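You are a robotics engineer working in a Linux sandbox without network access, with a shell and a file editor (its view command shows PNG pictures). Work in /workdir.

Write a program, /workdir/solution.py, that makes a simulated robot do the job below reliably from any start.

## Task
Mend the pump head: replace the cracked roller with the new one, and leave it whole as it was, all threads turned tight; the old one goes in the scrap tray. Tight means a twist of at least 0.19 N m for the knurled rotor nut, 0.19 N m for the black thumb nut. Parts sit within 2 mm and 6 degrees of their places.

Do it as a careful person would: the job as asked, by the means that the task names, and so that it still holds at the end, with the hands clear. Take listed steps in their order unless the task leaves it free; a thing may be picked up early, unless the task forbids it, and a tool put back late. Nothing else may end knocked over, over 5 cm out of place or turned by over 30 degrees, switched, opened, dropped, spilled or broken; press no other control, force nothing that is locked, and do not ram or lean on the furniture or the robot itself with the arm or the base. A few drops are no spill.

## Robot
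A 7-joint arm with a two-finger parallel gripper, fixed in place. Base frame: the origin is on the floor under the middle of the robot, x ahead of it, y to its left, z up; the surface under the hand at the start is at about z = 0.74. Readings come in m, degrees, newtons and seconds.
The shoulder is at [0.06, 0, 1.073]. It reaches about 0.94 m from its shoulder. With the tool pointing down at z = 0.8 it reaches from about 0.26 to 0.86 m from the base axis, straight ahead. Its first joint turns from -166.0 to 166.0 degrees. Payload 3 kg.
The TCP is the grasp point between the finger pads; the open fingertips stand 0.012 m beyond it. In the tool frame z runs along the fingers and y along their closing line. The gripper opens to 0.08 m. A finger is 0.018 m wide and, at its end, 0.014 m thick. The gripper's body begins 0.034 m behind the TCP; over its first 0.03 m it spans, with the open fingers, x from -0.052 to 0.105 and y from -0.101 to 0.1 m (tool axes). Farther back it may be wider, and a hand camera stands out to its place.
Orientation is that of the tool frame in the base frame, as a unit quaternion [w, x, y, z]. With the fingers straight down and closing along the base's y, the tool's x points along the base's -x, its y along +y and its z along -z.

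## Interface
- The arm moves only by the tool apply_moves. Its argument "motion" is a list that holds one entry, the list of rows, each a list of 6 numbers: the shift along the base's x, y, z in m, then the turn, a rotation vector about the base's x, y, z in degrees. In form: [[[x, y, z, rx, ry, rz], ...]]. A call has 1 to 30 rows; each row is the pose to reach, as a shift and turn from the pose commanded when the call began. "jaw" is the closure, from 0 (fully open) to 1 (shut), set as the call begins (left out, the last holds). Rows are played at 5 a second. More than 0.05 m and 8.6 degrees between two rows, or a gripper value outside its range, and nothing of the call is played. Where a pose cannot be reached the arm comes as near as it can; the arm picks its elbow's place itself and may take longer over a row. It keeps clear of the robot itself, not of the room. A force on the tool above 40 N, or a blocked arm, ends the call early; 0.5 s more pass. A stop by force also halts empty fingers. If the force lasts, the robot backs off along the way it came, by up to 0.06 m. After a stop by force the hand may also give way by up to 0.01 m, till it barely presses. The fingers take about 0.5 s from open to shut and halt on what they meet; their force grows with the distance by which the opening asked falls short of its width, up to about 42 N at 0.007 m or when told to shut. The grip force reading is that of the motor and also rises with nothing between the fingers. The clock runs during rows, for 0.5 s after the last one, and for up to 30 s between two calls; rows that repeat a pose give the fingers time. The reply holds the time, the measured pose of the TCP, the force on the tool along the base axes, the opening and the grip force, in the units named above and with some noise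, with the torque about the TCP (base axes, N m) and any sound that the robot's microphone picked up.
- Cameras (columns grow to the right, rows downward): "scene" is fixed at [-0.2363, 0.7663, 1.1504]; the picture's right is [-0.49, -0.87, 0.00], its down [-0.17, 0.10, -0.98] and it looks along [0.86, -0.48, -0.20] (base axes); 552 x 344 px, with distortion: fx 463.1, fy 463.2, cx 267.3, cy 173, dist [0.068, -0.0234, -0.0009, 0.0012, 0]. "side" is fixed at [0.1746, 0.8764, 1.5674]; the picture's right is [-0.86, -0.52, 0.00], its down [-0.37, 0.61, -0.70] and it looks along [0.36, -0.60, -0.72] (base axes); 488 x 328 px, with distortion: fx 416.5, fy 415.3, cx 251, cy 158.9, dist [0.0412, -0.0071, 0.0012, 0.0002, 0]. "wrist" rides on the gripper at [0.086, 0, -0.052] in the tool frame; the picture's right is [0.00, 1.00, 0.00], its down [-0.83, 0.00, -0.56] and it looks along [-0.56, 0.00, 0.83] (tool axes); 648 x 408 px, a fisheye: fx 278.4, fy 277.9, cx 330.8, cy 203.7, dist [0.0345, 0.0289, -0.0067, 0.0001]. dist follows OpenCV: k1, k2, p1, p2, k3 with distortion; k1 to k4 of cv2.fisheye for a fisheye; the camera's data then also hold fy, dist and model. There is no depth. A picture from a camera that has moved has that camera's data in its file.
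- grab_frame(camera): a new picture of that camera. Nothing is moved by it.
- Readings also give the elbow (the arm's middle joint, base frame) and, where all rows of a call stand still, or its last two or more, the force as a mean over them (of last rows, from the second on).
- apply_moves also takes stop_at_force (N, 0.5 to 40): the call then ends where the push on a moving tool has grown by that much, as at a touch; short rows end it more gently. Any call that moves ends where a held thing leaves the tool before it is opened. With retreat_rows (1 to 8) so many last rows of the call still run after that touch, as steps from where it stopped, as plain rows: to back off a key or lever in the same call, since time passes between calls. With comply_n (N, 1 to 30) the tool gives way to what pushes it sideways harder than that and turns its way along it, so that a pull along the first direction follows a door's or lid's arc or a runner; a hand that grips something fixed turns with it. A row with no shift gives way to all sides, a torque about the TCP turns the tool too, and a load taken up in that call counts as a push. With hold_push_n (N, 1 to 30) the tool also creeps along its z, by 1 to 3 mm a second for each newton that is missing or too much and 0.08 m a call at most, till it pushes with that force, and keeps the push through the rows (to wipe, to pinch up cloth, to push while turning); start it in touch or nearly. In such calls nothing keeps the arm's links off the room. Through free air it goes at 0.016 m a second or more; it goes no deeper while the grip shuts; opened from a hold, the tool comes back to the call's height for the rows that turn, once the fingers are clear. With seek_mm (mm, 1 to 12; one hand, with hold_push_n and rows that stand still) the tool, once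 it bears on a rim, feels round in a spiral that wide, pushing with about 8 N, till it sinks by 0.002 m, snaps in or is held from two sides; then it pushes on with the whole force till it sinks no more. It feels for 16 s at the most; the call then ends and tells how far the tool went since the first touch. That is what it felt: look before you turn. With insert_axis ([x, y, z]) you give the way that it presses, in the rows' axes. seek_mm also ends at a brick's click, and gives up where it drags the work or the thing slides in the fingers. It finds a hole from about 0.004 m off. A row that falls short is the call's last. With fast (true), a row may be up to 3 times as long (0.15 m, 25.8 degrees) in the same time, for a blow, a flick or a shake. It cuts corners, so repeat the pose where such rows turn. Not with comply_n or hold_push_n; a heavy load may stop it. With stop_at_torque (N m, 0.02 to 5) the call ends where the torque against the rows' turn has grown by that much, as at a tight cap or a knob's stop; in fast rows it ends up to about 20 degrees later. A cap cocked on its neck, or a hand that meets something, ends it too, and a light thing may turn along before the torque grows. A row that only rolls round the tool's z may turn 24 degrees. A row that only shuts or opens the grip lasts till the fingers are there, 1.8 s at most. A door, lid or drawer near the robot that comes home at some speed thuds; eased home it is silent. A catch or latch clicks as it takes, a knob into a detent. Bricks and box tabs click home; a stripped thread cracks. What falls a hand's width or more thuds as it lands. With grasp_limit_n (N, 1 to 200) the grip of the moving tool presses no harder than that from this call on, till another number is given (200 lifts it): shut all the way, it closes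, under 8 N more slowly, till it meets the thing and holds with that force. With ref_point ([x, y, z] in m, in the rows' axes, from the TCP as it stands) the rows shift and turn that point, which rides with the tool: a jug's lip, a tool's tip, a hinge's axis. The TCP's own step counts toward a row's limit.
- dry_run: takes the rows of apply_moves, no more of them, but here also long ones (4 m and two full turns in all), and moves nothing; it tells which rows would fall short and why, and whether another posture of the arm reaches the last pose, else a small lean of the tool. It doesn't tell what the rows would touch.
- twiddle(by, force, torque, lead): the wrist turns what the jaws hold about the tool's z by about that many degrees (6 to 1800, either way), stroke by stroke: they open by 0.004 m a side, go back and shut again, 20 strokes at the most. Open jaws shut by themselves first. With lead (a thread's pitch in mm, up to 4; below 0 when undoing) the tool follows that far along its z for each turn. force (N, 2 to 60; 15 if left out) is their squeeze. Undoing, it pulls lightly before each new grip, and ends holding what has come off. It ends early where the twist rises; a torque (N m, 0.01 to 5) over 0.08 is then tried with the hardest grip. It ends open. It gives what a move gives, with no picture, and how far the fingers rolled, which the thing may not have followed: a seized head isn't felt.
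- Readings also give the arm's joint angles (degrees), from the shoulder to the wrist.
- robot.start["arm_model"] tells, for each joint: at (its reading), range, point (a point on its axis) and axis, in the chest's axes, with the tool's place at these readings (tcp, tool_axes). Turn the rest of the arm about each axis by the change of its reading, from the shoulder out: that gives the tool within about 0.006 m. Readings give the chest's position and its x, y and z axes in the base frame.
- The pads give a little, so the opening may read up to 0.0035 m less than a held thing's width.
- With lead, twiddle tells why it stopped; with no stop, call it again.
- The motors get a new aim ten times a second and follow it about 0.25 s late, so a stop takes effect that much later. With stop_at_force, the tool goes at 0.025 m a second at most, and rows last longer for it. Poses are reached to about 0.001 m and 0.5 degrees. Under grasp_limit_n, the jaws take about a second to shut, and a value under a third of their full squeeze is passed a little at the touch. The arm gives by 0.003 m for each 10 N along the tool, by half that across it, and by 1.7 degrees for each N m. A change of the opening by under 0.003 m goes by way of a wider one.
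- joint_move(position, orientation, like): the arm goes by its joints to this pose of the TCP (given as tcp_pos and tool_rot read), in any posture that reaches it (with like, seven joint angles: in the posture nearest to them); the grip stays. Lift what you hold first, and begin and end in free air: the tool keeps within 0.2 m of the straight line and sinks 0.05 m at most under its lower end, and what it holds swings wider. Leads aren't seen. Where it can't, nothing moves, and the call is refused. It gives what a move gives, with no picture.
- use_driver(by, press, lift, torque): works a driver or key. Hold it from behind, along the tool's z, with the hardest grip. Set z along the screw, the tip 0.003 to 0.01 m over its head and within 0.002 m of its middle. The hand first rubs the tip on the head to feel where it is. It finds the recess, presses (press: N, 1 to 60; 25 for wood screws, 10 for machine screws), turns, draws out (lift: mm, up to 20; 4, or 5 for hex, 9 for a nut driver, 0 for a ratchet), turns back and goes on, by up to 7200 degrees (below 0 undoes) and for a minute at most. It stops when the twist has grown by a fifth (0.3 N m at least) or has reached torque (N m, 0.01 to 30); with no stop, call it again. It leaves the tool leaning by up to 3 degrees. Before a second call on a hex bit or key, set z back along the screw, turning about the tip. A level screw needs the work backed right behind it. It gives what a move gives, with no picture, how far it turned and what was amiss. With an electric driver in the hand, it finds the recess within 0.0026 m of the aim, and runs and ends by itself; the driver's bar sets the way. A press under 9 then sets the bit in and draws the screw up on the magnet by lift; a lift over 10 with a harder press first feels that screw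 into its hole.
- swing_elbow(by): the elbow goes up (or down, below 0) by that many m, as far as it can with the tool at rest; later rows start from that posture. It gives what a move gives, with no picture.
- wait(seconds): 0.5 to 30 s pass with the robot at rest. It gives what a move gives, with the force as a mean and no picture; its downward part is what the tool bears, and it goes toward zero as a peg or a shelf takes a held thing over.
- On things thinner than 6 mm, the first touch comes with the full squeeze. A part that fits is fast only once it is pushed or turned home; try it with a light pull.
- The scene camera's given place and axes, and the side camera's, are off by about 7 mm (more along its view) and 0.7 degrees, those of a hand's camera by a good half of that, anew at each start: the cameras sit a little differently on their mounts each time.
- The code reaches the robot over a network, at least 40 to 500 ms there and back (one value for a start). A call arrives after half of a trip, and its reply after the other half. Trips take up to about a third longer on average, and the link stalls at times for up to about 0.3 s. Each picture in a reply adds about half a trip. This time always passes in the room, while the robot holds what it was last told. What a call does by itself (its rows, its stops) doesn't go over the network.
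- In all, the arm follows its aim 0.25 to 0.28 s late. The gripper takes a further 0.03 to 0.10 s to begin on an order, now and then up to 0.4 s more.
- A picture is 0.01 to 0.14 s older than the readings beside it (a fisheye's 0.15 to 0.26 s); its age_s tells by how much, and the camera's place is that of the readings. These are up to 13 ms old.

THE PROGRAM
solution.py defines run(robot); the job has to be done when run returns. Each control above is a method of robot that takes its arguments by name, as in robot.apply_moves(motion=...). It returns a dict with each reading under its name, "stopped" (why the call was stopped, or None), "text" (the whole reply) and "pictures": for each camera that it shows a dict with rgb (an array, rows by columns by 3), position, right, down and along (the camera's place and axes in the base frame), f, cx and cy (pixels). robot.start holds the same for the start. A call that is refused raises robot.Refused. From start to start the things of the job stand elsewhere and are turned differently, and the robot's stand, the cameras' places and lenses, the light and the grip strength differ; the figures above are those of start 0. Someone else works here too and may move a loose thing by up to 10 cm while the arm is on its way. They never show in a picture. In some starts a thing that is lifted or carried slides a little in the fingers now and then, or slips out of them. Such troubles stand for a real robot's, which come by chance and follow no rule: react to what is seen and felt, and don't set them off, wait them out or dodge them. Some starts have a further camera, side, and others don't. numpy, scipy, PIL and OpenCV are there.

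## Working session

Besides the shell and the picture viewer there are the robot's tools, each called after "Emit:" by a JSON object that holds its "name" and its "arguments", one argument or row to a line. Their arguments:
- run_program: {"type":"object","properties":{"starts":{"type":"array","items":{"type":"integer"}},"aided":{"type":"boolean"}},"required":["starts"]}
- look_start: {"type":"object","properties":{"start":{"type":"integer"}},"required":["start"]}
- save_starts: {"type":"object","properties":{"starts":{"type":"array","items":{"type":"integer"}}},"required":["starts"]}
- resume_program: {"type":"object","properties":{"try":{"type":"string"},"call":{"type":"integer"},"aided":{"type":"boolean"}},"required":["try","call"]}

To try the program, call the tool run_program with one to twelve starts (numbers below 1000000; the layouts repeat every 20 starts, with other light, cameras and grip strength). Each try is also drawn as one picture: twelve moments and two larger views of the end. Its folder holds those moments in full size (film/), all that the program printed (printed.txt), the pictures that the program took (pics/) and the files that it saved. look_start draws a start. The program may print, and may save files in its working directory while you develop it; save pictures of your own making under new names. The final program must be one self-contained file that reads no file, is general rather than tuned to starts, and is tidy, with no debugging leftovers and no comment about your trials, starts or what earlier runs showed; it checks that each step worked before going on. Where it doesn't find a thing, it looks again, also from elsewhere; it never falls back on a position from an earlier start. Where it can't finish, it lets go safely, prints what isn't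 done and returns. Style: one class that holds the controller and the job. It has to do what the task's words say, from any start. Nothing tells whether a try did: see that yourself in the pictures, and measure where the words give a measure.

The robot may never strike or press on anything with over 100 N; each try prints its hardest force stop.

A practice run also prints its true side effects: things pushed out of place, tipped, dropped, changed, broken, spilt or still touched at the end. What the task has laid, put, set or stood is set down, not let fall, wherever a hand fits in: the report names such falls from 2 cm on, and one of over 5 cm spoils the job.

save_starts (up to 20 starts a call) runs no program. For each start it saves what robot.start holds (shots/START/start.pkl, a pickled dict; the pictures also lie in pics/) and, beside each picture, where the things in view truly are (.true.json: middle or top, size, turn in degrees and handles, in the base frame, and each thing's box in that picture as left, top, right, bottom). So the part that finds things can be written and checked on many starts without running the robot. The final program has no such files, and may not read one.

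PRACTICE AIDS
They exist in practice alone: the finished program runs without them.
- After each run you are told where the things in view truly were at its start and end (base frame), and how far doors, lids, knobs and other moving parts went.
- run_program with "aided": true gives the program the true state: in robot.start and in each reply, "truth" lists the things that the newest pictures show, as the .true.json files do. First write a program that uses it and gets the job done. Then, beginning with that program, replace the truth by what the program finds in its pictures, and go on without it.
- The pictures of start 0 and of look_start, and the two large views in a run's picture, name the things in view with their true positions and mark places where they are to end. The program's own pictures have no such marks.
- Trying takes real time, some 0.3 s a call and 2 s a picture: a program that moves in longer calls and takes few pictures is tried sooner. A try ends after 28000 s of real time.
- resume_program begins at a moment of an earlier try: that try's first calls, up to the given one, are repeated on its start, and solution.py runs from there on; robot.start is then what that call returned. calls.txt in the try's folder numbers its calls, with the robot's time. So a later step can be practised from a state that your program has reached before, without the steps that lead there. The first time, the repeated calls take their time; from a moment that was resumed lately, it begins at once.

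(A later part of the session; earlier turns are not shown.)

```bash
cd /workdir; sed -n 1,420p pump.py
```

```text
"""Replace the cracked roller of the pump head.

Lengths are in mm and angles in degrees. A pose is (x, y, z, yaw) of the middle
of a thing's foot. The pump's frame has its origin under the rotor, u along the
line of the two posts and v toward the back.
"""
from itertools import chain
from types import SimpleNamespace

import cv2
import numpy as np
from scipy import ndimage
from scipy.optimize import least_squares
from scipy.spatial.transform import Rotation


class PumpHeadRepair:
    # Colour channels, as weights on red, green and blue. Of several rows, the weakest response counts.
    LIGHT = np.array([1, 1, 1]) / 3
    DARK = -LIGHT
    RED = np.array([1, -0.5, -0.5])
    TEAL = -RED
    BLUE = np.array([-1.0, 0, 1])
    YELLOW = np.array([0.5, 0.5, -1])
    BROWN = np.array([[1, -1.2, 0.2], [-0.1, 0.7, -0.6]])

    UP = np.array([0, 0, 1.0])
    TABLE = 740            # nominal height, refined from the pictures
    CARRY = 215            # TCP height over the table that clears the pump
    HIGH = 330             # TCP height for wide views
    STRETCH = 770          # the longest comfortable distance from the shoulder to the wrist
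    SPAN = (-480, 420)     # how far the hand works to the left and to the right of the pump
    FINGERTIP = 12.3       # beyond the TCP
    ARM_GAP = 26           # the opening of the fingers round an arm of the rotor plate
    ROLL_RANGE = (-200, 100)
    YAWS = np.arange(0, 360, 15)
    LEANS = (50, -35)      # the farthest that the hand can lean, either way, with its fingertips on the table
    THREAD = 6.5           # turns, of 1 mm each, from a nut's seat to the end of its thread
    TIGHT = 0.29           # N m, with a margin over the 0.19 asked
    POST, STUD_TOP, SHAFT_TOP, PIN_TOP, PIN_CIRCLE = 69, 172.5, 132.7, 111.5, 26
    OPEN_TABLE = (260, -200)
    WIDE_VIEWS = ((0, -240), (200, -220), (180, -20), (0, -20), (-200, -20), (-240, -220))

    def __init__(self, robot):
        self.robot = robot
        self.held = None
        self.read(robot.start)
        self.aim, self.aim_rot, self.tilt = self.tcp, self.rot, np.zeros(3)
        self.shoulder = 1000 * np.add(robot.start["chest position"], robot.start["arm_model"]["point"][0])
        self.mount = np.zeros(6)
        self.pump = None
        self.tray = None
        self.leaflet = None
        self.first_views = []
        self.before = []
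        self.describe_pump()
        self.describe_parts()

    # ---------------------------------------------------------------- shapes

    @staticmethod
    def place(pose, points):
        """Points of a thing's frame in the base frame."""
        c, s = np.cos(np.radians(pose[3])), np.sin(np.radians(pose[3]))
        return np.asarray(points, float) @ np.array([[c, s, 0], [-s, c, 0], [0, 0, 1]]) + pose[:3]

    @classmethod
    def local(cls, pose, points):
        """Points of the base frame in a thing's frame."""
        return cls.place([0, 0, 0, -pose[3]], np.asarray(points, float) - pose[:3])

    @staticmethod
    def nearest(angle, to, period=360):
        return to + (angle - to + period / 2) % period - period / 2

    @staticmethod
    def ring(u, v, radius, low, high, count=40, arc=(0, 360)):
        """Outline of an upright cylinder: rows of point, outward normal, bottom and top."""
        angles = np.radians(np.linspace(*arc, count, endpoint=False))
        return np.array([[u + radius * c, v + radius * s, c, s, low, high]
                         for c, s in zip(np.cos(angles), np.sin(angles))])

    @staticmethod
    def box(u, v, half_u, half_v, low, high, corner, count=6):
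        """Outline of the straight sides of an upright box, without its corners."""
        rows = []
        for sign in (-1, 1):
            for t in np.linspace(-1, 1, count):
                rows.append([u + sign * half_u, v + t * (half_v - corner), sign, 0, low, high])
                rows.append([u + t * (half_u - corner), v + sign * half_v, 0, sign, low, high])
        return np.array(rows)

    @classmethod
    def disc(cls, *bands):
        """Marks (point and expected shade) on circles given as radius, count, height, shade."""
        return np.array([(u, v, height, shade) for radius, count, height, shade in bands
                         for u, v in cls.ring(0, 0, radius, 0, 0, count)[:, :2]])

    def describe_pump(self):
        """The look and the solid shape of the pump, the scrap tray's label and the leaflet."""
        both = (-1, 1)
        clamps = np.vstack([self.box(37 * s, -57, 8, 7, 74, 90, 1.5) for s in both])
        race = self.ring(0, 0, 55, 76, 90, 48, (-20, 205))
        heads = [self.ring(self.POST * s, 0, 12.8, 166, 174) for s in both] + [self.ring(0, 0, 11.7, 156.3, 169.5)]
        self.body_outline = [(np.vstack([clamps, race]), self.DARK)]
        self.heads_outline = [(np.vstack(heads), self.DARK)]

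        marks = [(37 * s, -57, 84, 0) for s in both] * 2
        marks += [(u, v, 90, 0) for u, v in self.ring(0, 0, 50, 0, 0, 6, (-15, 237))[:, :2]]
        marks += [(78 * s, v, 74, 1) for s in both for v in (-64, -36, 62)]
        marks += [(u, -64, 74, 1) for u in (-62, -15, 0, 15, 62)] + [(50 * s, 64, 74, 1) for s in both]
        marks += [(u, -74, 50, 0) for u in (-60, -20, 20, 60)]
        marks += [(112 * s, v, 0, 0.55) for s in both for v in (-60, 0)] + [(u, -115, 0, 0.55) for u in (-60, 0, 60)]
        self.body_marks = np.array(marks, float)
        self.pump_marks = np.array(marks + [(u, 0, 167, 0) for u in (-self.POST, 0, self.POST)] * 3, float)

        solids = [self.box(0, 0, 89, 74, 0, 74, 0, 24), clamps, race, self.ring(0, 0, 4, 0, self.SHAFT_TOP, 8)]
        solids += [self.ring(self.POST * s, 0, radius, 0, top, 16)
                   for s in both for radius, top in ((12, 148), (3, self.STUD_TOP))]
        self.pump_solid = np.vstack(solids)[:, [0, 1, 5]]

        label = [(u, 7 * s, 4, 1) for u in (-21, -7, 7, 21) for s in both]
        label += [(u, 17 * s, 4, 0) for u in (-30, -10, 10, 30) for s in both]
        self.label_marks = np.array(label + [(34 * r, 6 * s, 4, 0) for r in both for s in both], float)
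        self.tray_solid = self.box(0, 0, 57, 42, 0, 22, 0, 14)[:, [0, 1, 5]]

        sheet = [(u, 0.47 * h, h, 1) for u in range(-200, 201, 40) for h in (6, 22)]
        sheet += [(u, v, 0, 0) for u in range(-200, 201, 40) for v in (-7, -16)]
        sheet += [(u * s, 0.47 * h, h, u < 210) for s in both for h in (22, 50, 80, 110) for u in (202, 220)]
        self.leaflet_marks = np.array(sheet, float)
        self.leaflet_solid = np.array([(u, 0.47 * h, h) for u in range(-210, 211, 14) for h in range(0, 271, 10)])

    def describe_parts(self):
        """Each part: its measures, its seat in the pump's frame and how it shows in a picture.

        The part stands for its own upright posture. The postures of a fallen part also give the height of
        its middle before each of the quarter turns that stand it up.
        """
        def part(name, seat, spot, fallen=(), base=np.zeros((0, 6)), **shape):
            usual = dict(period=None, lying=False, thread=False, floor=0.15, room=(42, 30), wrist_floor=0)
            new = SimpleNamespace(name=name, seat=np.array([*seat, 0.0]), spot=spot, pose=None, home=None, yaw=None,
                                  **{**usual, **shape})
            new.solid = np.vstack([self.ring(0, 0, new.width / 2, 0, new.top, 12), base])[:, [0, 1, 5]]
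            new.radius = np.hypot(*new.solid.T[:2]).max()
            new.postures = [new, *fallen]
            return new

        def bore(radius, height):
            return self.ring(0, 0, radius, height, height, 20), self.DARK

        def turned(rows, yaw):
            pose = [0, 0, 0, yaw]
            return np.c_[self.place(pose, rows[:, :3])[:, :2], self.place(pose, rows[:, 2:5])[:, :2], rows[:, 4:]]

        def lying(radius, length, channel):
            spread, both = np.linspace(-1, 1, 7), (-1, 1)
            marks = [(0.3 * length * a, 0.55 * radius * b, 1.85 * radius, 1) for a in spread[::3] for b in spread[::3]]
            marks += [(0.4 * length * a, (radius + 5) * s, radius, 0) for a in spread[::3] for s in both]
            marks += [((length / 2 + 6) * s, 0.7 * radius * b, radius, 0) for b in spread[::3] for s in both]
            sides = [(0.4 * length * a, radius * s, 0, s, 0.73 * radius, 1.27 * radius) for a in spread for s in both]
            ends = [(length / 2 * s, radius * np.sin(a), s, 0, radius * (1 - np.cos(a)), radius * (1 + np.cos(a)))
                    for a in 0.7 * spread for s in both]
            return SimpleNamespace(marks=np.array(marks), outline=[(np.array(sides + ends), channel)],
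                                   period=180, lying=True, middles=(radius,))

        def nut(marks, hole, flank, channel):
            upright, inverted = ([(self.ring(0, 0, 12.8, top - flank, top), channel), bore(hole, 13)]
                                 for top in (13, 8))
            fallen = [SimpleNamespace(marks=marks, outline=inverted, period=None, lying=False, middles=(4, 12.8)),
                      lying(12.8, 9, channel)]
            return dict(width=25.6, top=13, thread=True, marks=marks, outline=upright, fallen=fallen)

        def roller(*channels):
            return dict(width=22, top=26, grip=28, entry=self.PIN_TOP,
                        outline=[(self.ring(0, 0, 10.9, 0, 26), channels[0]), bore(3.2, 26)],
                        fallen=[lying(10.9, 26, channel) for channel in channels])

        def star(low):
            arm, high = self.box(25, 0, 9, 7, low, low + 5, 3), low + 5
            arms = np.vstack([turned(arm[arm[:, 2] >= 0], yaw) for yaw in (0, 120, 240)])
            marks = self.disc((9, 6, 17, 1), (19, 3, high, 1), (31, 3, high, 1), (31, 3, high, 1), (42, 12, high, 0))
            return dict(top=17, grip=20, period=120, lying=False, marks=marks,
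                        outline=[(arms, self.RED), (self.ring(0, 0, 4.4, 17, 17, 24), self.TEAL)])

        self.thumb_nuts = [part(
            "thumb nut", (self.POST * s, 0, 161), (35 * s, -245), grip=16, entry=self.STUD_TOP, channel=self.DARK,
            floor=0.1, **nut(self.disc((1, 2, 13, 2.5), (6, 8, 13, 1), (10, 12, 13, 1), (19, 16, 9, 0)),
                             hole=3.2, flank=8, channel=self.DARK)
        ) for s in (-1, 1)]
        self.spacers = [part(
            "spacer", (self.POST * s, 0, 153), (140 + 35 * s, -245), width=16, top=8, grip=15, entry=self.STUD_TOP,
            channel=self.BLUE, marks=self.disc((5.8, 12, 8, 1), (14, 16, 4, 0)),
            outline=[(self.ring(0, 0, 8, 0, 8), self.BLUE), bore(3.2, 8)], fallen=[lying(8, 8, self.BLUE)]
        ) for s in (-1, 1)]
        self.new_roller = part(
            "new roller", (0, 0, 78), (110, -175), channel=self.LIGHT + self.YELLOW, floor=0.05, **roller(None),
            marks=self.disc((0, 1, 26, -0.5), (1.5, 4, 26, -0.5), (6, 8, 26, 1), (8.5, 10, 26, 1), (14, 14, 26, 0)))
        self.old_roller = part(
            "cracked roller", (0, 0, 78), (110, -175), channel=self.BROWN, floor=0.025, **roller(self.YELLOW, None),
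            marks=self.disc((7.5, 12, 26, 1), (21, 16, 13, 0)))
        self.rotor_nut = part(
            "rotor nut", (0, 0, 121.5), (-45, -175), grip=18, entry=self.SHAFT_TOP, wrist_floor=142.5,
            channel=self.LIGHT + 2 * self.YELLOW, floor=0.05,
            **nut(self.disc((0, 1, 13, -0.5), (2.2, 6, 13, -0.5), (7, 10, 13, 1), (10, 12, 13, 1), (16, 14, 13, 0)),
                  hole=4.2, flank=0, channel=None))

        self.plate = part(
            "rotor plate", (0, 0, 104.5), (40, -175), width=26, entry=self.SHAFT_TOP, room=(50, 48),
            channel=self.RED, base=self.ring(0, 0, 34, 0, 5, 12), fallen=[SimpleNamespace(width=14, **star(12))],
            **star(0))

        inside, outside = self.box(0, 0, 76, 48, 0, 3, 14, 5), self.box(0, 0, 91, 63, 0, 3, 28, 5)
        self.cover = part(
            "cover", (0, 0, 148), (-185, -215), width=23.4, top=22, grip=19.5, entry=self.STUD_TOP, period=180,
            room=(100, 70), channel=self.TEAL, floor=0.02, base=self.box(0, 0, 83, 55, 0, 5, 5, 14),
            marks=np.array([(u, v, 3, shade) for rows, shade in ((inside, 1), (outside, 0)) for u, v in rows[:, :2]]),
            outline=[(self.box(0, 0, 83, 55, 0, 5, 22, 12), 2 * self.TEAL + self.DARK / 2),
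                     (self.ring(0, 0, 11.7, 8.3, 21.5, 60), self.DARK)])
        self.parts = [*self.thumb_nuts, *self.spacers, self.cover, self.rotor_nut, self.plate,
                      self.old_roller, self.new_roller]

    # ---------------------------------------------------------------- seeing

    def prepare(self, name, picture):
        rgb = np.asarray(picture["rgb"], np.float32)
        axes = np.array([picture["right"], picture["down"], picture["along"]], float).T
        return dict(picture, rgb=rgb, log=np.log(rgb + 12), on_hand=name == "wrist", gap=self.gap, pump=self.pump,
                    axes=Rotation.from_matrix(axes).as_matrix(), eye=1000 * np.array(picture["position"], float))

    def look(self):
        """A picture of the hand camera, once the arm has come to rest."""
        self.pause()
        return self.prepare("wrist", self.robot.grab_frame(camera="wrist")["pictures"]["wrist"])

    def camera(self, view):
        if not view["on_hand"]:
            return view["eye"], view["axes"]
        return (view["eye"] + view["axes"] @ self.mount[:3],
                view["axes"] @ Rotation.from_rotvec(self.mount[3:], degrees=True).as_matrix())

    def project(self, view, points):
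        """Pixels of points, and whether each is in the picture and clear of the hand."""
        eye, axes = self.camera(view)
        x, y, z = np.moveaxis((points - eye) @ axes, -1, 0)
        k = view.get("dist", [0] * 5)
        if view.get("model") == "fisheye":
            radius = np.hypot(x, y) + 1e-9
            angle = np.arctan2(radius, z)
            scale = angle * np.polyval([*k[::-1], 1], angle ** 2) / radius
            a, b, seen = x * scale, y * scale, angle < 1.05
        else:
            x, y = x / np.maximum(z, 1), y / np.maximum(z, 1)
            square = x * x + y * y
            scale = np.polyval([k[4], k[1], k[0], 1], square)
            a = x * scale + 2 * k[2] * x * y + k[3] * (square + 2 * x * x)
            b = y * scale + 2 * k[3] * x * y + k[2] * (square + 2 * y * y)
            seen = (z > 1) & (square < 1)
        column, row = view["f"] * a + view["cx"], view.get("fy", view["f"]) * b + view["cy"]
        height, width = view["rgb"].shape[:2]
        seen &= (column > 2) & (column < width - 3) & (row > 2) & (row < height - 3)
        if view["on_hand"]:
            past_pad = abs(a) - view["gap"] / 200
            seen &= (b < 0.55) & ((b < 0.26) | (past_pad < -0.04) | (past_pad > b - 0.08))
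        return np.stack([column, row], -1), seen

    def sample(self, view, image, points):
        pixels, seen = self.project(view, points)
        values = cv2.remap(image, pixels.astype(np.float32), None, cv2.INTER_LINEAR)
        values[~seen] = np.nan
        return values

    def grid(self, pose, half, step):
        u, v = np.meshgrid(*[step * np.arange(-half, half + 1)] * 2)
        return self.place(pose, np.stack([u, v, 0 * u], -1))

    def match(self, view, marks, channel, floor, centre, reach, step, yaws=(0,)):
        """Correlate marks with the picture for each foot place round centre: scores and their poses."""
        half, pad = int(reach / step), int(np.hypot(marks[:, 0], marks[:, 1]).max() / step) + 1
        grid = self.grid([*centre[:3], 0], half + pad, step)
        image = cv2.GaussianBlur((view["log"] @ np.atleast_2d(channel).T).min(2).astype(np.float32), (0, 0), 0.7)
        layers = {h: self.sample(view, image, grid + h * self.UP) for h in set(marks[:, 2])}
        wanted = ((marks[:, 3] - marks[:, 3].mean()) / marks[:, 3].std() / len(marks)).astype(np.float32)
        size = 2 * half + 1
        best, best_yaw = np.zeros((size, size)), np.zeros((size, size))
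        for yaw in yaws:
            shifts = pad + np.round(self.place([0, 0, 0, yaw], marks[:, :3]) / step).astype(int)
            stack = np.stack([layers[h][j:j + size, i:i + size] for (i, j, _), h in zip(shifts, marks[:, 2])])
            seen = np.isfinite(stack)
            stack[~seen] = 0
            count = seen.sum(0, dtype=np.float32) + 1e-6
            stack = (stack - stack.sum(0) / count) * seen
            score = np.tensordot(wanted, stack, 1) / np.sqrt((stack ** 2).sum(0) / count + floor ** 2)
            better = score > best
            best[better], best_yaw[better] = score[better], yaw
        return best, np.dstack([grid[pad:-pad, pad:-pad], best_yaw])

    @staticmethod
    def peaks(scores, poses, least, apart=30, most=12):
        """The best poses that score at least so much, best first."""
        scores, found = scores.copy(), []
        while scores.max() >= least and len(found) < most:
            pose = poses[np.unravel_index(scores.argmax(), scores.shape)]
            scores[np.linalg.norm(poses[..., :2] - pose[:2], axis=-1) < apart] = 0
            found.append(pose.copy())
        return found

    def edges(self, view, outline, channel, pose, reach):
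        """The picture's edges within reach pixels of an outline, and how much of the outline is in view."""
        normals = self.place([0, 0, 0, pose[3]], outline[:, 2:5] * [1, 1, 0])
        points = self.place(pose, outline[:, [0, 1, 5]])
        facing = ((self.camera(view)[0] - points) * normals).sum(1) > 0
        heights = np.where(facing, outline[:, 4], outline[:, 5])
        points[:, 2] = pose[2] + heights
        pixels, seen = self.project(view, points)
        tangent = self.project(view, points + 0.1 * np.cross(self.UP, normals))[0] - pixels
        across = tangent[:, ::-1] * [1, -1] / np.linalg.norm(tangent, axis=1)[:, None]
        across *= np.sign(((self.project(view, points + 0.1 * normals)[0] - pixels) * across).sum(1))[:, None]
        steps = np.arange(-reach - 3, reach + 3.1, 0.25)
        probes = (pixels[:, None] + steps[:, None] * across[:, None]).astype(np.float32)
        profile = cv2.remap(view["rgb"], probes, None, cv2.INTER_CUBIC, borderMode=cv2.BORDER_REPLICATE)
        drop = -4 * ndimage.gaussian_filter1d(profile, 2.8, axis=1, order=1)[:, 12:-12]
        drop = np.linalg.norm(drop, axis=2) / 1.7 if channel is None else drop @ channel
        peak = drop.argmax(1)
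        found = seen & (drop.max(1) > 1.5) & (peak > 0) & (peak < drop.shape[1] - 1)
        return np.c_[outline[:, :4], heights, pixels + steps[12 + peak, None] * across, across][found], seen.sum()

    def fit(self, views, model, pose, free, reaches=(6, 4, 2, 2), calibrate=False):
        """Fit outlines to edges by the free entries of pose, and by the camera's mount when calibrating.

        Gives the pose and the share of the outlines that lies on edges.
        """
        state = np.r_[pose, 0.0, self.mount]
        free = [*free, 4, *(range(5, 11) if calibrate else ())]

        def misfit(values):
            state[free] = values
            self.mount = state[5:].copy()
            gaps = []
            for view, e, _ in seen:
                points = self.place(state, np.c_[e[:, :2] + state[4] * e[:, 2:4], e[:, 4]])
                gaps.append(((self.project(view, points)[0] - e[:, 5:7]) * e[:, 7:]).sum(1))
            return np.concatenate([*gaps, 0.05 * (values - start), 3 * state[4:5]])

        for reach in reaches:
            seen = [(view, *self.edges(view, *piece, state[:4], reach)) for view in views for piece in model]
            start = state[free]
            gaps = misfit(least_squares(misfit, start, loss="cauchy", f_scale=reach / 5).x)[:-len(free) - 1]
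        return state[:4], (abs(gaps) < 0.8).sum() / max(sum(count for *_, count in seen), 20)

    def bare_table(self, view, pose):
        """Which cells of a 2 mm grid round pose belong to the largest plain stretch of table."""
        grid = self.grid(pose, 170, 2)
        flat = self.sample(view, cv2.GaussianBlur(view["log"], (0, 0), 0.8), grid)
        flat = np.dstack([0.55 * flat @ self.LIGHT, flat @ self.RED, flat @ self.BLUE])
        slope = np.hypot(*(ndimage.gaussian_filter(flat, (0.8, 0.8, 0), order=order, truncate=2.5)
                           for order in ((1, 0, 0), (0, 1, 0))))
        patches, _ = ndimage.label(ndimage.binary_opening(slope.max(2) < 0.02, iterations=2))
        return patches == np.bincount(patches.ravel(), minlength=2)[1:].argmax() + 1, grid

    # ---------------------------------------------------------------- moving

    def read(self, reply):
        """Take in the readings. Raises InterruptedError if the held part has left the fingers."""
        self.reply = reply
        self.tcp = 1000 * np.array(reply["tcp_pos"], float)
        self.rot = Rotation.from_quat(np.roll(reply["tool_rot"], -1))
        self.gap = 1000 * reply["grip_width"]
        self.roll = reply["joint angles"][6]
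        if self.held and self.gap < 4:
            part, self.held = self.held, None
            part.pose = np.r_[self.tcp[:2], self.pump[2:]]
            self.aim, self.aim_rot = self.tcp, self.rot
            raise InterruptedError(f"the {part.name} slipped out of the fingers")

    def pause(self):
        self.read(self.robot.wait(seconds=0.6))

    def play(self, rows, opening=None, **options):
        """Play rows and keep track of the commanded pose. Gives the reason of a stop, or None."""
        rows = np.array(rows, float)
        if opening is not None:
            options["jaw"] = 1 - opening / 80
        self.read(self.robot.apply_moves(motion=[(rows * [1e-3, 1e-3, 1e-3, 1, 1, 1]).tolist()], **options))
        lag = (Rotation.from_rotvec(rows[-1, 3:], degrees=True) * self.aim_rot * self.rot.inv()).as_rotvec(degrees=True)
        short = self.aim + rows[-1, :3] - self.tcp
        if self.reply["stopped"]:
            lag, short = lag * (abs(lag) < 0.5), short * (abs(short) < 1)
        self.aim = self.tcp + np.clip(short, -1, 1)
        self.aim_rot = Rotation.from_rotvec(np.clip(lag, -0.4, 0.4), degrees=True) * self.rot
        return self.reply["stopped"]

    @staticmethod
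    def attitude(yaw, lean=0, side=0):
        """The tool pointing down with its camera toward yaw, leant about its y and x axes."""
        return Rotation.from_euler("ZXY", [yaw, 180, lean], degrees=True) * Rotation.from_euler("x", side, degrees=True)

    def split(self, rot):
        """An attitude as the yaw of the upright tool and a tilt about a level axis."""
        axis = rot.apply(self.UP)
        tilt = np.cross(axis, self.UP)
        tilt *= np.degrees(np.arccos(np.clip(-axis[2], -1, 1))) / max(np.linalg.norm(tilt), 1e-9)
        x, y, _ = (Rotation.from_rotvec(-tilt, degrees=True) * rot).apply([1, 0, 0])
        return np.degrees(np.arctan2(y, x)), tilt

    def homeward(self, point):
        """The yaw from point toward the shoulder; the wrist's roll is zero at that yaw."""
        x, y = self.shoulder[:2] - point[:2]
        return np.degrees(np.arctan2(y, x))

    def go(self, path, rot=None, step=35, **options):
        """Move straight to a point, or along several, turning the way that keeps the wrist within its range."""
        path = np.vstack([self.aim, path])
        lengths = np.r_[0, np.cumsum(np.linalg.norm(np.diff(path, axis=0), axis=1) + 1e-9)]
        yaw, tilt = self.split(self.aim_rot)
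        yaw, turn = self.nearest(yaw, self.homeward(path[0]) - self.roll), 0
        if rot is not None:
            home = self.nearest(self.homeward(path[-1]), self.homeward(path[0]))
            goal_yaw, self.tilt = self.split(rot)
            turn = self.nearest(goal_yaw, home - np.mean(self.ROLL_RANGE)) - yaw
```

```bash
cd /workdir; sed -n 420,860p pump.py
```

```text
        def attitude_at(share):
            return (Rotation.from_rotvec(tilt + share * (self.tilt - tilt), degrees=True)
                    * self.attitude(yaw + share * turn))

        swing = max(10 * np.degrees((attitude_at(share + 0.1) * attitude_at(share).inv()).magnitude())
                    for share in np.arange(10) / 10)
        count = int(max(lengths[-1] / step, swing / 8)) + 1
        shares = np.r_[np.arange(1, count + 1) / count, 1]
        size = 20 if swing > 160 else 29
        for first in range(0, count, size):
            rows = []
            for share in shares[first:first + size + 1]:
                point = [np.interp(share * lengths[-1], lengths, axis) for axis in path.T]
                rows.append(np.r_[point - self.aim, (attitude_at(share) * self.aim_rot.inv()).as_rotvec(degrees=True)])
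            if np.linalg.norm(rows[0][:3]) > 45 or np.linalg.norm(rows[0][3:]) > 8.5:
                return "the pose is out of reach"
            stop = self.play(rows, **options)
            if stop:
                return stop
        return None

    def lower(self, z, step=5, force=4):
        """Go straight to height z, or till something is touched. Gives the reason of a stop, or None."""
        return self.go(np.r_[self.aim[:2], z], step=step, stop_at_force=force)

    def rise(self):
        """Go straight up to the carrying height. The late report of a slip may cut the first move short."""
        height = (self.TABLE if self.pump is None else self.pump[2]) + self.CARRY
        for _ in range(2):
            if self.tcp[2] < height - 5:
                self.go(np.r_[self.aim[:2], height], step=15 if self.held else 25)

    def untwist(self):
        """Unwind the arm if leaning poses have turned its elbow aside or its wrist over. Gives whether it has moved."""
        joints = self.reply["joint angles"]
        if abs(joints[2]) < 40 and abs(joints[4]) < 90:
            return False
        point = self.place(self.pump, [0, -60, self.HIGH])
        home = self.homeward(point)
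        self.rise()
        self.go(point)
        try:
            self.read(self.robot.joint_move(position=(point / 1000).tolist(),
                                            orientation=np.roll(self.attitude(home).as_quat(), 1).tolist(),
                                            like=[self.nearest(home + 180, 0), 20, 0, 90, 0, 70, 0]))
        except self.robot.Refused as refusal:
            print("The arm stays wound:", refusal)
        self.aim, self.aim_rot, self.tilt = self.tcp, self.rot, np.zeros(3)
        return True

    def travel(self, point, rot, height=CARRY, **options):
        """Go over everything to a height above point, or as near as the arm reaches."""
        goal = np.r_[point[:2], self.pump[2] + height]
        wrist = goal - 207 * rot.apply(self.UP) - self.shoulder
        excess = np.hypot(*wrist[:2]) - np.sqrt((self.STRETCH + 25) ** 2 - wrist[2] ** 2)
        goal[:2] -= max(excess, 0) * wrist[:2] / np.hypot(*wrist[:2])
        for _ in range(2):
            self.rise()
            stop = self.go(goal, rot, step=25 if self.held else 35, **options)
            if not stop:
                return
            self.pause()
            self.untwist()
        raise RuntimeError(f"the arm was stopped on its way ({stop})")

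    def carry(self, point, rot):
        """Bring the held part over point, no higher than it and the hand need to pass over everything."""
        part = self.held
        things = np.vstack(self.obstacles(part))
        path = np.linspace(self.aim, point, 60)
        apart = np.linalg.norm(path[:, None, :2] - things[:, :2], axis=-1)
        hang = max(-self.rot.apply(part.offset)[2], self.FINGERTIP) + 12
        needs = [things[:, 2] + over - 2 * np.maximum(apart - radius, 0)
                 for over, radius in ((hang, max(part.radius, 14) + 18), (1.8 * abs(part.lean) - 22, 125))]
        path[:, 2] = np.maximum(np.max(needs, axis=(0, 2)), self.pump[2] + hang + 35)
        if path[0, 2] > self.aim[2] + 3 and self.go(path[0], step=15) or self.go(path[1:], rot, step=22):
            self.track_pump()
            self.travel(point, rot)

    def view_from(self, u, v, height=CARRY):
        """A picture from above a place in the pump's frame, with the camera on the robot's side."""
        point, rot = self.place(self.pump, [u, v, 0]), self.attitude(self.pump[3] - 90)
        self.travel(point, rot, height)
        if not self.held and self.untwist():
            self.travel(point, rot, height)
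        return self.look()

    def view_over(self, pose):
        """A close picture of a place on the table, taken from well in front of the leaflets."""
        u, v, _ = self.local(self.pump, pose[:3])
        return self.view_from(np.clip(u, *self.SPAN), min(v, 120))

    def wide_views(self):
        """Pictures of the whole table round the pump, taken one by one."""
        return (self.view_from(u, v, self.HIGH) for u, v in self.WIDE_VIEWS)

    def align(self, point, tolerance=0.8, attempts=3):
        """Come closer to point, in x and y, than the motors' dead band, by stepping aside and back."""
        for attempt in range(attempts):
            error = point[:2] - self.tcp[:2]
            if np.hypot(*error) < tolerance:
                return
            wrong = abs(error) > 0.6 * tolerance
            shift = np.r_[error * wrong * (0.8 if attempt == 0 or np.hypot(*error) > 1 else 0.4), 0, 0, 0, 0]
            aside = np.r_[wrong * (1.3 + 0.37 * (attempt % 3)) * (-1) ** attempt, 0, 0, 0, 0]
            if self.play([shift + aside, shift, shift], stop_at_force=5):
                return

    def turn_wrist(self, roll, pace=23.5, **options):
        """Roll the tool toward that angle of the last joint, after a still row for the fingers. Gives the turns."""
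        yaw, before = self.split(self.rot)[0], self.roll
        turn = np.clip(self.roll - roll, -28 * pace, 28 * pace)
        count = int(abs(turn) / pace) + 1
        self.play([[0, 0, 0, 0, 0, turn * i / count] for i in range(count + 1)], **options)
        return abs(self.nearest(yaw - self.split(self.rot)[0], self.roll - before)) / 360

    def set_jaws(self, opening):
        self.play([[0] * 6] * 2, opening)

    # ---------------------------------------------------------------- planning

    def on_pump(self, seat):
        return np.r_[self.place(self.pump, seat[:3]), self.pump[3] + seat[3]]

    def obstacles(self, part):
        """Points on everything that the hand has to keep clear of, thing by thing."""
        things = [(self.pump, self.pump_solid), (self.leaflet, self.leaflet_solid), (self.tray, self.tray_solid)]
        things += [(self.on_pump(other.seat) if other.pose is None else other.pose, other.solid)
                   for other in self.parts if other is not part]
        return [self.place(pose, solid) for pose, solid in things if pose is not None]

    def awkwardness(self, part, point, opening, shunned=()):
        """A function of yaw and lean that tells how cramped and strained the hand is when it comes down on point.

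        The shunned pairs of yaw and lean have failed there before.
        """
        half = opening / 2
        # Boxes of the hand in the tool's frame: x from, x to, |y| from, |y| to, z up to.
        hand = np.array([(-9, 9, half, half + 14, 12), (-9, 9, half, half + 32, -12), (-30, 30, -1, 102, -34),
                         (-52, 0, -1, 20, -34), (67, 105, -1, 17, -34), (0, 67, -1, 10, -72), (-50, 50, -1, 50, -100)])
        things = [thing[np.hypot(*(thing - point).T[:2]) < 220] - point for thing in self.obstacles(part)]
        things = [np.vstack([thing - drop * self.UP for drop in (0, 30, 60, 100)]) for thing in things if len(thing)]
        outward = (point - self.shoulder) * [1, 1, 0]
        distance = np.linalg.norm(outward)

        def room(points):
            x, y, z = points.T[..., None]
            return np.max([hand[:, 0] - x, x - hand[:, 1], hand[:, 2] - abs(y), abs(y) - hand[:, 3],
                           z - hand[:, 4]], axis=0).min()

        def cost(yaw, lean):
            rot = self.attitude(yaw, lean)
            wrist = point - 207 * rot.apply(self.UP)
            rooms = [room(rot.inv().apply(thing)) for thing in things]
            crowding = sum(max(12 - gap, 0) + 2 * max(-gap, 0) for gap in rooms)
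            too_far = max(np.linalg.norm(wrist - self.shoulder) - self.STRETCH,
                          self.local(self.pump, wrist)[0] - self.SPAN[1], 0)
            # The nearer the point, the less the hand can lean toward the robot before the wrist passes its dead centre.
            bend = np.degrees(np.arcsin(rot.apply(self.UP) @ outward / distance)) - (distance - 150) / 13
            roll = self.nearest(self.homeward(point) - yaw, np.mean(self.ROLL_RANGE))
            failures = sum((abs(self.nearest(yaw - bad_yaw, 0, 180)) < 25)
                           + 3 * (abs(self.nearest(yaw - bad_yaw, 0)) + abs(lean - bad_lean) < 10)
                           for bad_yaw, bad_lean in shunned)
            return (10 * crowding + 3 * too_far + 20 * max(bend, 0) + 40 * (bend > -12) + 100 * failures
                    + 0.1 * abs(self.nearest(yaw - self.pump[3] + 90, 0))
                    + 1000 * (not self.ROLL_RANGE[0] < roll < self.ROLL_RANGE[1]))

        return cost

    def stance(self, part, point, yaws, leans=(0,), shunned=(), opening=None, detour=lambda yaw: False):
        """The yaw and lean with which the hand comes down on point with the most room and least effort."""
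        awkward = self.awkwardness(part, point, opening or part.width + 10, shunned)
        return min((awkward(yaw, lean) + (40 + abs(lean)) * (lean != 0 or detour(yaw)), yaw, lean)
                   for yaw in yaws for lean in leans)[1:]

    def leaning_yaw(self, part, foot, yaws, shunned):
        """The least effort with which the hand leans both ways over a part at foot, and the yaw that it takes."""
        awkward = self.awkwardness(part, foot + 16.5 * self.UP, part.width + 10, shunned)
        return min((sum(awkward(yaw, lean) for lean in self.LEANS), yaw) for yaw in yaws)

    def free_spot(self, part):
        """A pose on the bare table in front of the pump with room for the part and the fingers."""
        for u in (part.spot[0] / 2, -200, 200):
            centre = self.on_pump([u, -220, 0, 0])
            bare, grid = self.bare_table(self.view_from(u, -225), centre)
            fits = ndimage.minimum_filter(bare, (part.room[1], part.room[0]), mode="constant")
            where = self.local(self.pump, grid)
            fits &= (where[..., 1] < -165) & (abs(where[..., 0]) < self.SPAN[1] - 40)
            fits &= np.linalg.norm(grid[..., :2] - self.shoulder[:2], axis=-1) > 310
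            for other in self.parts:
                if other is not part and other.pose is not None:
                    apart = abs(where - self.local(self.pump, other.pose[:3]))[..., :2]
                    fits &= (apart > np.add(part.room, other.room) - 22).any(-1)
            if fits.any():
                return np.r_[grid[fits][np.linalg.norm(where[fits][:, :2] - part.spot, axis=1).argmin()], self.pump[3]]
        raise RuntimeError(f"there is no free place for the {part.name}")

    # ---------------------------------------------------------------- finding

    def find_pump(self):
        """Find the pump roughly in whatever pictures there are, then closely from above."""
        foot = np.r_[self.shoulder[:2], self.TABLE]
        views = [self.prepare(*item) for item in self.robot.start["pictures"].items()]
        bearing = self.homeward(self.tcp) + 180
        for swing in (0, -45, 45, -90, 90, None):
            maps = [self.match(view, self.pump_marks, self.LIGHT, 0.1, foot, 880, 6, range(0, 360, 10))
                    for view in views]
            poses = maps[0][1]
            votes = sum(np.maximum(ndimage.maximum_filter(scores, 9) - 0.5, 0) for scores, _ in maps)
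            votes = ndimage.uniform_filter(votes, 5) * (abs(np.linalg.norm(poses[..., :3] - foot, axis=-1) - 620) < 260)
            for guess in self.peaks(votes, poses, 0.2, apart=150, most=2):
                rot = self.attitude(self.homeward(guess))
                self.go(guess[:3] + self.HIGH * self.UP + rot.apply([40, 0, 0]), rot, opening=36)
                found = self.peaks(*self.match(self.look(), self.pump_marks, self.LIGHT, 0.1, guess, 150, 2,
                                               range(0, 360, 4)), 0.75)
                if found and self.calibrate(found[0]):
                    return
            if swing is not None:
                self.go(self.place([*foot, bearing + swing], [340, 0, 420]), self.attitude(bearing + swing + 180))
                views = [self.look()]
        raise RuntimeError("the pump was not found")

    def calibrate(self, guess):
        """Measure the pump's pose and the hand camera's mount together, from several sides."""
        self.pump = guess
        views = [self.view_from(0, -20, self.HIGH)]
        for u, v, height, yaw, side in ((0, 0, 215, -90, 0), (-28, 20, 238, -90, 20), (28, 20, 238, -90, -20),
                                        (10, 6, 260, -150, 0), (-10, 6, 260, -30, 0), (0, 25, 235, -90, 0)):
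            self.travel(self.place(guess, [u, v, 0]), self.attitude(guess[3] + yaw, side=side), height)
            views.append(self.look())
        pose, _ = self.fit(views[:1], self.heads_outline, guess, (0, 1, 3), (8, 5, 3))
        pose, _ = self.fit(views, self.heads_outline, pose, (0, 1, 3), (16, 12, 8, 5), calibrate=True)
        pose, quality = self.fit(views, self.heads_outline + self.body_outline, pose, (0, 1, 2, 3), (4, 3, 2, 2),
                                 calibrate=True)
        self.pump = pose if quality > 0.6 else None
        if self.pump is None:
            self.mount = np.zeros(6)
        return self.pump is not None

    def pump_unmoved(self):
        """Whether a picture from where the hand is shows the pump at its known pose."""
        pose, quality = self.fit([self.look()], self.body_outline, self.pump, (0, 1, 3), (4, 3, 2))
        return quality > 0.45 and np.hypot(*(pose - self.pump)[:2]) < 1.2 and abs(pose[3] - self.pump[3]) < 1

    def track_pump(self):
        """Check that the pump still stands where it stood, and follow it if not. Gives the picture."""
        for height in (self.CARRY, self.CARRY, self.HIGH, self.CARRY):
            view = self.view_from(0, 0, height)
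            pose, quality = self.fit([view], self.body_outline, self.pump, (0, 1, 3), (4, 3, 2))
            if quality > 0.55 and height == self.CARRY:
                if np.hypot(*(pose - self.pump)[:2]) > 0.5 or abs(pose[3] - self.pump[3]) > 0.4:
                    self.pump = pose
                return view
            found = self.peaks(*self.match(view, self.body_marks, self.LIGHT, 0.1, self.pump, 130, 2,
                                           self.pump[3] + np.arange(-45, 46, 3)), 0.7)
            if found:
                self.pump = self.fit([view], self.body_outline, found[0], (0, 1, 3), (8, 5, 3, 2))[0]
        raise RuntimeError("the pump is no longer to be seen")

    def find_leaflet(self):
        """The leaflet that stands behind the pump, which the hand has to keep clear of."""
        scores, poses = self.match(self.view_from(-40, 80, self.HIGH), self.leaflet_marks, self.LIGHT, 0.05,
                                   self.place(self.pump, [0, 200, 0]), 300, 3, self.pump[3] + np.arange(-35, 36, 2))
        u, v, _ = self.local(self.pump, poses[..., :3]).T
        self.leaflet = next(iter(self.peaks(scores * ((v > 80) & (v < 330) & (abs(u) < 280)).T, poses, 0.55)), None)

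    def labels(self, view, centre, reach):
        """Poses round centre at which the picture shows the scrap tray's label."""
        return self.peaks(*self.match(view, self.label_marks, self.YELLOW, 0.15, centre, reach, 3,
                                      range(0, 180, 10)), 0.78)

    def find_tray(self):
        """Find the scrap tray by its label and confirm it from straight above."""
        def guesses():
            if self.tray is not None:
                yield self.tray
            for view in chain(self.first_views[2:] + self.first_views[:2], self.wide_views()):
                yield from self.labels(view, self.pump, 480)

        for guess in guesses():
            found = self.labels(self.view_over(guess), guess, 130)
            if found:
                self.tray = found[0]
                return
        raise RuntimeError("the scrap tray was not found")

    def taken(self, part, point):
        """Whether another part, large enough to be mistaken for this one, is known to stand at point."""
        return any(np.hypot(*(point[:2] - other.pose[:2])) < 15 for other in self.parts
                   if other is not part and other.pose is not None and other.radius > part.radius / 2)

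    def candidates(self, view, part, postures, centre, reach, least=0.66):
        """Poses on the table round centre at which the picture looks like the part, best first."""
        def possible(pose):
            u, v, _ = self.local(self.pump, pose[:3])
            under_pump = abs(u) < 91 and abs(v) < 76
            on_leaflet = (self.leaflet is not None
                          and (abs(self.local(self.leaflet, pose[:3])[:2] - (0, 300)) < (215, 305)).all())
            return (not under_pump and not on_leaflet and np.hypot(u, v) < -self.SPAN[0] and u < self.SPAN[1]
                    and np.hypot(*(pose[:2] - self.shoulder[:2])) < self.STRETCH + 110 and not self.taken(part, pose))

        maps = [self.match(view, posture.marks, part.channel, part.floor, [*centre[:2], self.pump[2]], reach,
                           3 if part.period else 1.5,
                           self.pump[3] + np.arange(0, posture.period or 1, 5 if part.period else 15))
                for posture in postures]
        return list(filter(possible, self.peaks(*map(np.vstack, zip(*maps)), least)))

    def recognise(self, views, postures, pose):
        """The posture that fits the pictures best and its pose, or None. Two pictures also give the height."""
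        free = (0, 1, 2)[:len(views) + 1]
        fits = [(posture, *self.fit(views, posture.outline, pose + [0, 0, 0, turn],
                                    (*free, 3) if posture.period else free, (5, 4, 2, 2)))
                for posture in postures for turn in range(0, 180 if posture.lying else 1, 30)]
        posture, pose, quality = max(fits, key=lambda found: found[2] - 0.1 * found[0].lying)
        return (posture, pose) if quality > 0.5 + 0.16 * posture.lying / len(views) else None

    def sightings(self, part, postures):
        """Poses at which the part is seen from close above, each with its picture.

        The place where it was last known comes first, then wide views of the table. A part that has been lost
        is not among the look-alikes that the first wide views showed already.
        """
        def guesses():
            if part.pose is None:
                for view in chain(self.first_views, self.wide_views()):
                    yield from [(pose, 40) for pose in self.candidates(view, part, postures, self.pump, 480)[:2]]
            else:
                yield from [(part.pose, 40), (part.pose, 150)]
                for first, view in zip(self.first_views, self.wide_views()):
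                    yield from [(pose, 40) for pose in self.candidates(view, part, postures, self.pump, 480)
                                if not self.candidates(first, part, postures, pose, 9, least=0.5)][:2]

        for guess, reach in guesses():
            view = self.view_over(guess)
            for pose in self.candidates(view, part, postures, guess, reach)[:3]:
                found = self.recognise([view], postures, pose)
                if found:
                    yield found[1], view

    def photograph(self):
        """Three pictures of the pump, always from the same places."""
        return [self.track_pump(), self.view_from(95, 0, 240), self.view_from(-95, 0, 240)]

    def change(self, pair, points):
        """How much two pictures from the same place differ, from 0 to 1, at a grid of points in the pump's frame."""
        old, new = (self.sample(view, cv2.GaussianBlur(view["log"], (0, 0), 0.8), self.place(view["pump"], points))
                    for view in pair)
        new -= np.nanmedian(new - old, axis=(0, 1))
        low, high = ndimage.minimum_filter(old, (3, 3, 1)), ndimage.maximum_filter(old, (3, 3, 1))
        return np.clip(np.nan_to_num(np.maximum(new - high, low - new).max(2)) / 0.2 - 0.3, 0, 1)

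    def find_on_pump(self, part):
        """The middle of a part that has fallen on the pump: where two pictures differ from those before. Or None."""
        views, half = self.photograph(), part.top / 2 * self.UP
        pairs = list(zip(self.before, views))[:2]
        points = np.array([self.grid([0, 0, height, 0], 66, 1.5) for height in range(77, 172, 3)])
        scores = np.array([np.prod([self.change(pair, layer) for pair in pairs], axis=0) for layer in points])
        scores = ndimage.gaussian_filter(scores, (1, part.width / 4, part.width / 4))
        seat = part.seat[:3] + half
        ray = self.local(self.pump, np.mean([new["eye"] for _, new in pairs], axis=0)) - seat
        emptied = np.linalg.norm(np.cross(points - seat, ray), axis=-1) < (part.radius + 2) * np.linalg.norm(ray)
        resting = (abs(points) < (92, 77, 124)).all(-1)
        if part.seat[2] > self.cover.seat[2]:
            resting = np.where((abs(points[..., :2]) < (86, 56)).all(-1), points[..., 2] > 153, resting)
        tops = (scores == ndimage.maximum_filter(scores, 5)) & (scores > 0.18) & resting & ~emptied
        if not tops.any():
            return None
        rough = self.place(self.pump, points[tops][scores[tops].argmax()])
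        found = self.recognise(views[:2], part.postures, np.r_[rough - half, 0])
        return found[1][:3] + half if found and np.linalg.norm(found[1][:3] + half - rough) < 13 else rough

    def find_by_pump(self, part):
        """The middle of a part that lies in the pump's shadow: where a picture differs from that before. Or None."""
        points, scores = self.grid([0, 0, 9, 0], 90, 1.5), 0
        level = points[..., :2]
        for pair in zip(self.before, self.photograph()):
            eye = self.local(self.pump, pair[1]["eye"])[:2]
            in_sight = ((abs(level) > (91, 76)) & (np.sign(level) * eye > (89, 74))).any(-1)
            scores = np.maximum(scores, self.change(pair, points) * in_sight)
        scores = ndimage.gaussian_filter(scores, part.width / 4)
        middles = self.peaks(scores, self.place(self.pump, points), 0.35)
        return next((middle for middle in middles if not self.taken(part, middle)), None)

    def find_rotor_angle(self):
        """The angle of the rotor, from the arms of its plate; it places the plate's seat."""
        for v in (0, 25, -20):
            view = self.view_from(0, v)
            found = self.peaks(*self.match(view, self.plate.marks, self.RED, 0.15, self.on_pump(self.plate.seat), 4,
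                                           1, self.pump[3] + np.arange(0, 120, 3)), 0.6)
            if found:
                pose, quality = self.fit([view], self.plate.outline[:1],
                                         np.r_[self.on_pump(self.plate.seat)[:3], found[0][3]], (0, 1, 3), (4, 3, 2))
                if quality > 0.45:
                    self.plate.seat[3] = pose[3] - self.pump[3]
                    return
        raise RuntimeError("the rotor plate was not recognised")

    def find_cracked_roller(self):
        """The seat of the cracked roller: it is discoloured, the sound ones are pale."""
        pins = [self.place([0, 0, 0, self.plate.seat[3] + turn], [self.PIN_CIRCLE, 0, 0]) for turn in (0, 120, 240)]
        face = self.ring(0, 0, 7, 0, 104, 24)[:, [0, 1, 5]]
        for v in (25, 0, -20):
            view = self.view_from(0, v)
            points = self.place(self.pump, [pin + face for pin in pins])
            tint = np.nanmedian(self.sample(view, view["log"], points) @ self.YELLOW, axis=1)
            order = np.argsort(tint)
            if tint[order[2]] - tint[order[1]] > 0.25:
                self.old_roller.seat[:2] = self.new_roller.seat[:2] = pins[order[2]][:2]
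                rim = self.ring(0, 0, 11, 0, 104, 16)[:, [0, 1, 5]]
                self.pump_solid = np.vstack([self.pump_solid, pins[order[0]] + rim, pins[order[1]] + rim])
                return
        raise RuntimeError("no roller looks cracked")

    # ---------------------------------------------------------------- handling

    def grips(self, part):
        """Whether the shut fingers stand as far apart as the part is wide."""
        return -3.8 < self.gap - part.width < 1

    def grasp(self, part, point, rot):
        """Lower the open fingers round a part till the TCP is at point, and shut them. False if they miss it."""
        above = point[2] + part.top - part.grip + self.FINGERTIP + 4
        if self.go(np.r_[point[:2], above], rot, step=4, stop_at_force=4):
            return False
        self.align(point)
        self.lower(point[2], step=3)
        if self.tcp[2] > point[2] + 2:
            return False
        self.set_jaws(0)
        if self.grips(part):
            return True
        self.release(part)
        return False

    def hold(self, part, pose, lean=0):
        """Note how the part at pose sits between the fingers, which have centred it."""
        part.offset = self.rot.inv().apply(pose[:3] - self.tcp) * [1, 0, 1]
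        part.twist = self.split(self.rot)[0] - pose[3] if part.period else 0
        part.lean, part.pose, self.held = lean, None, part
```

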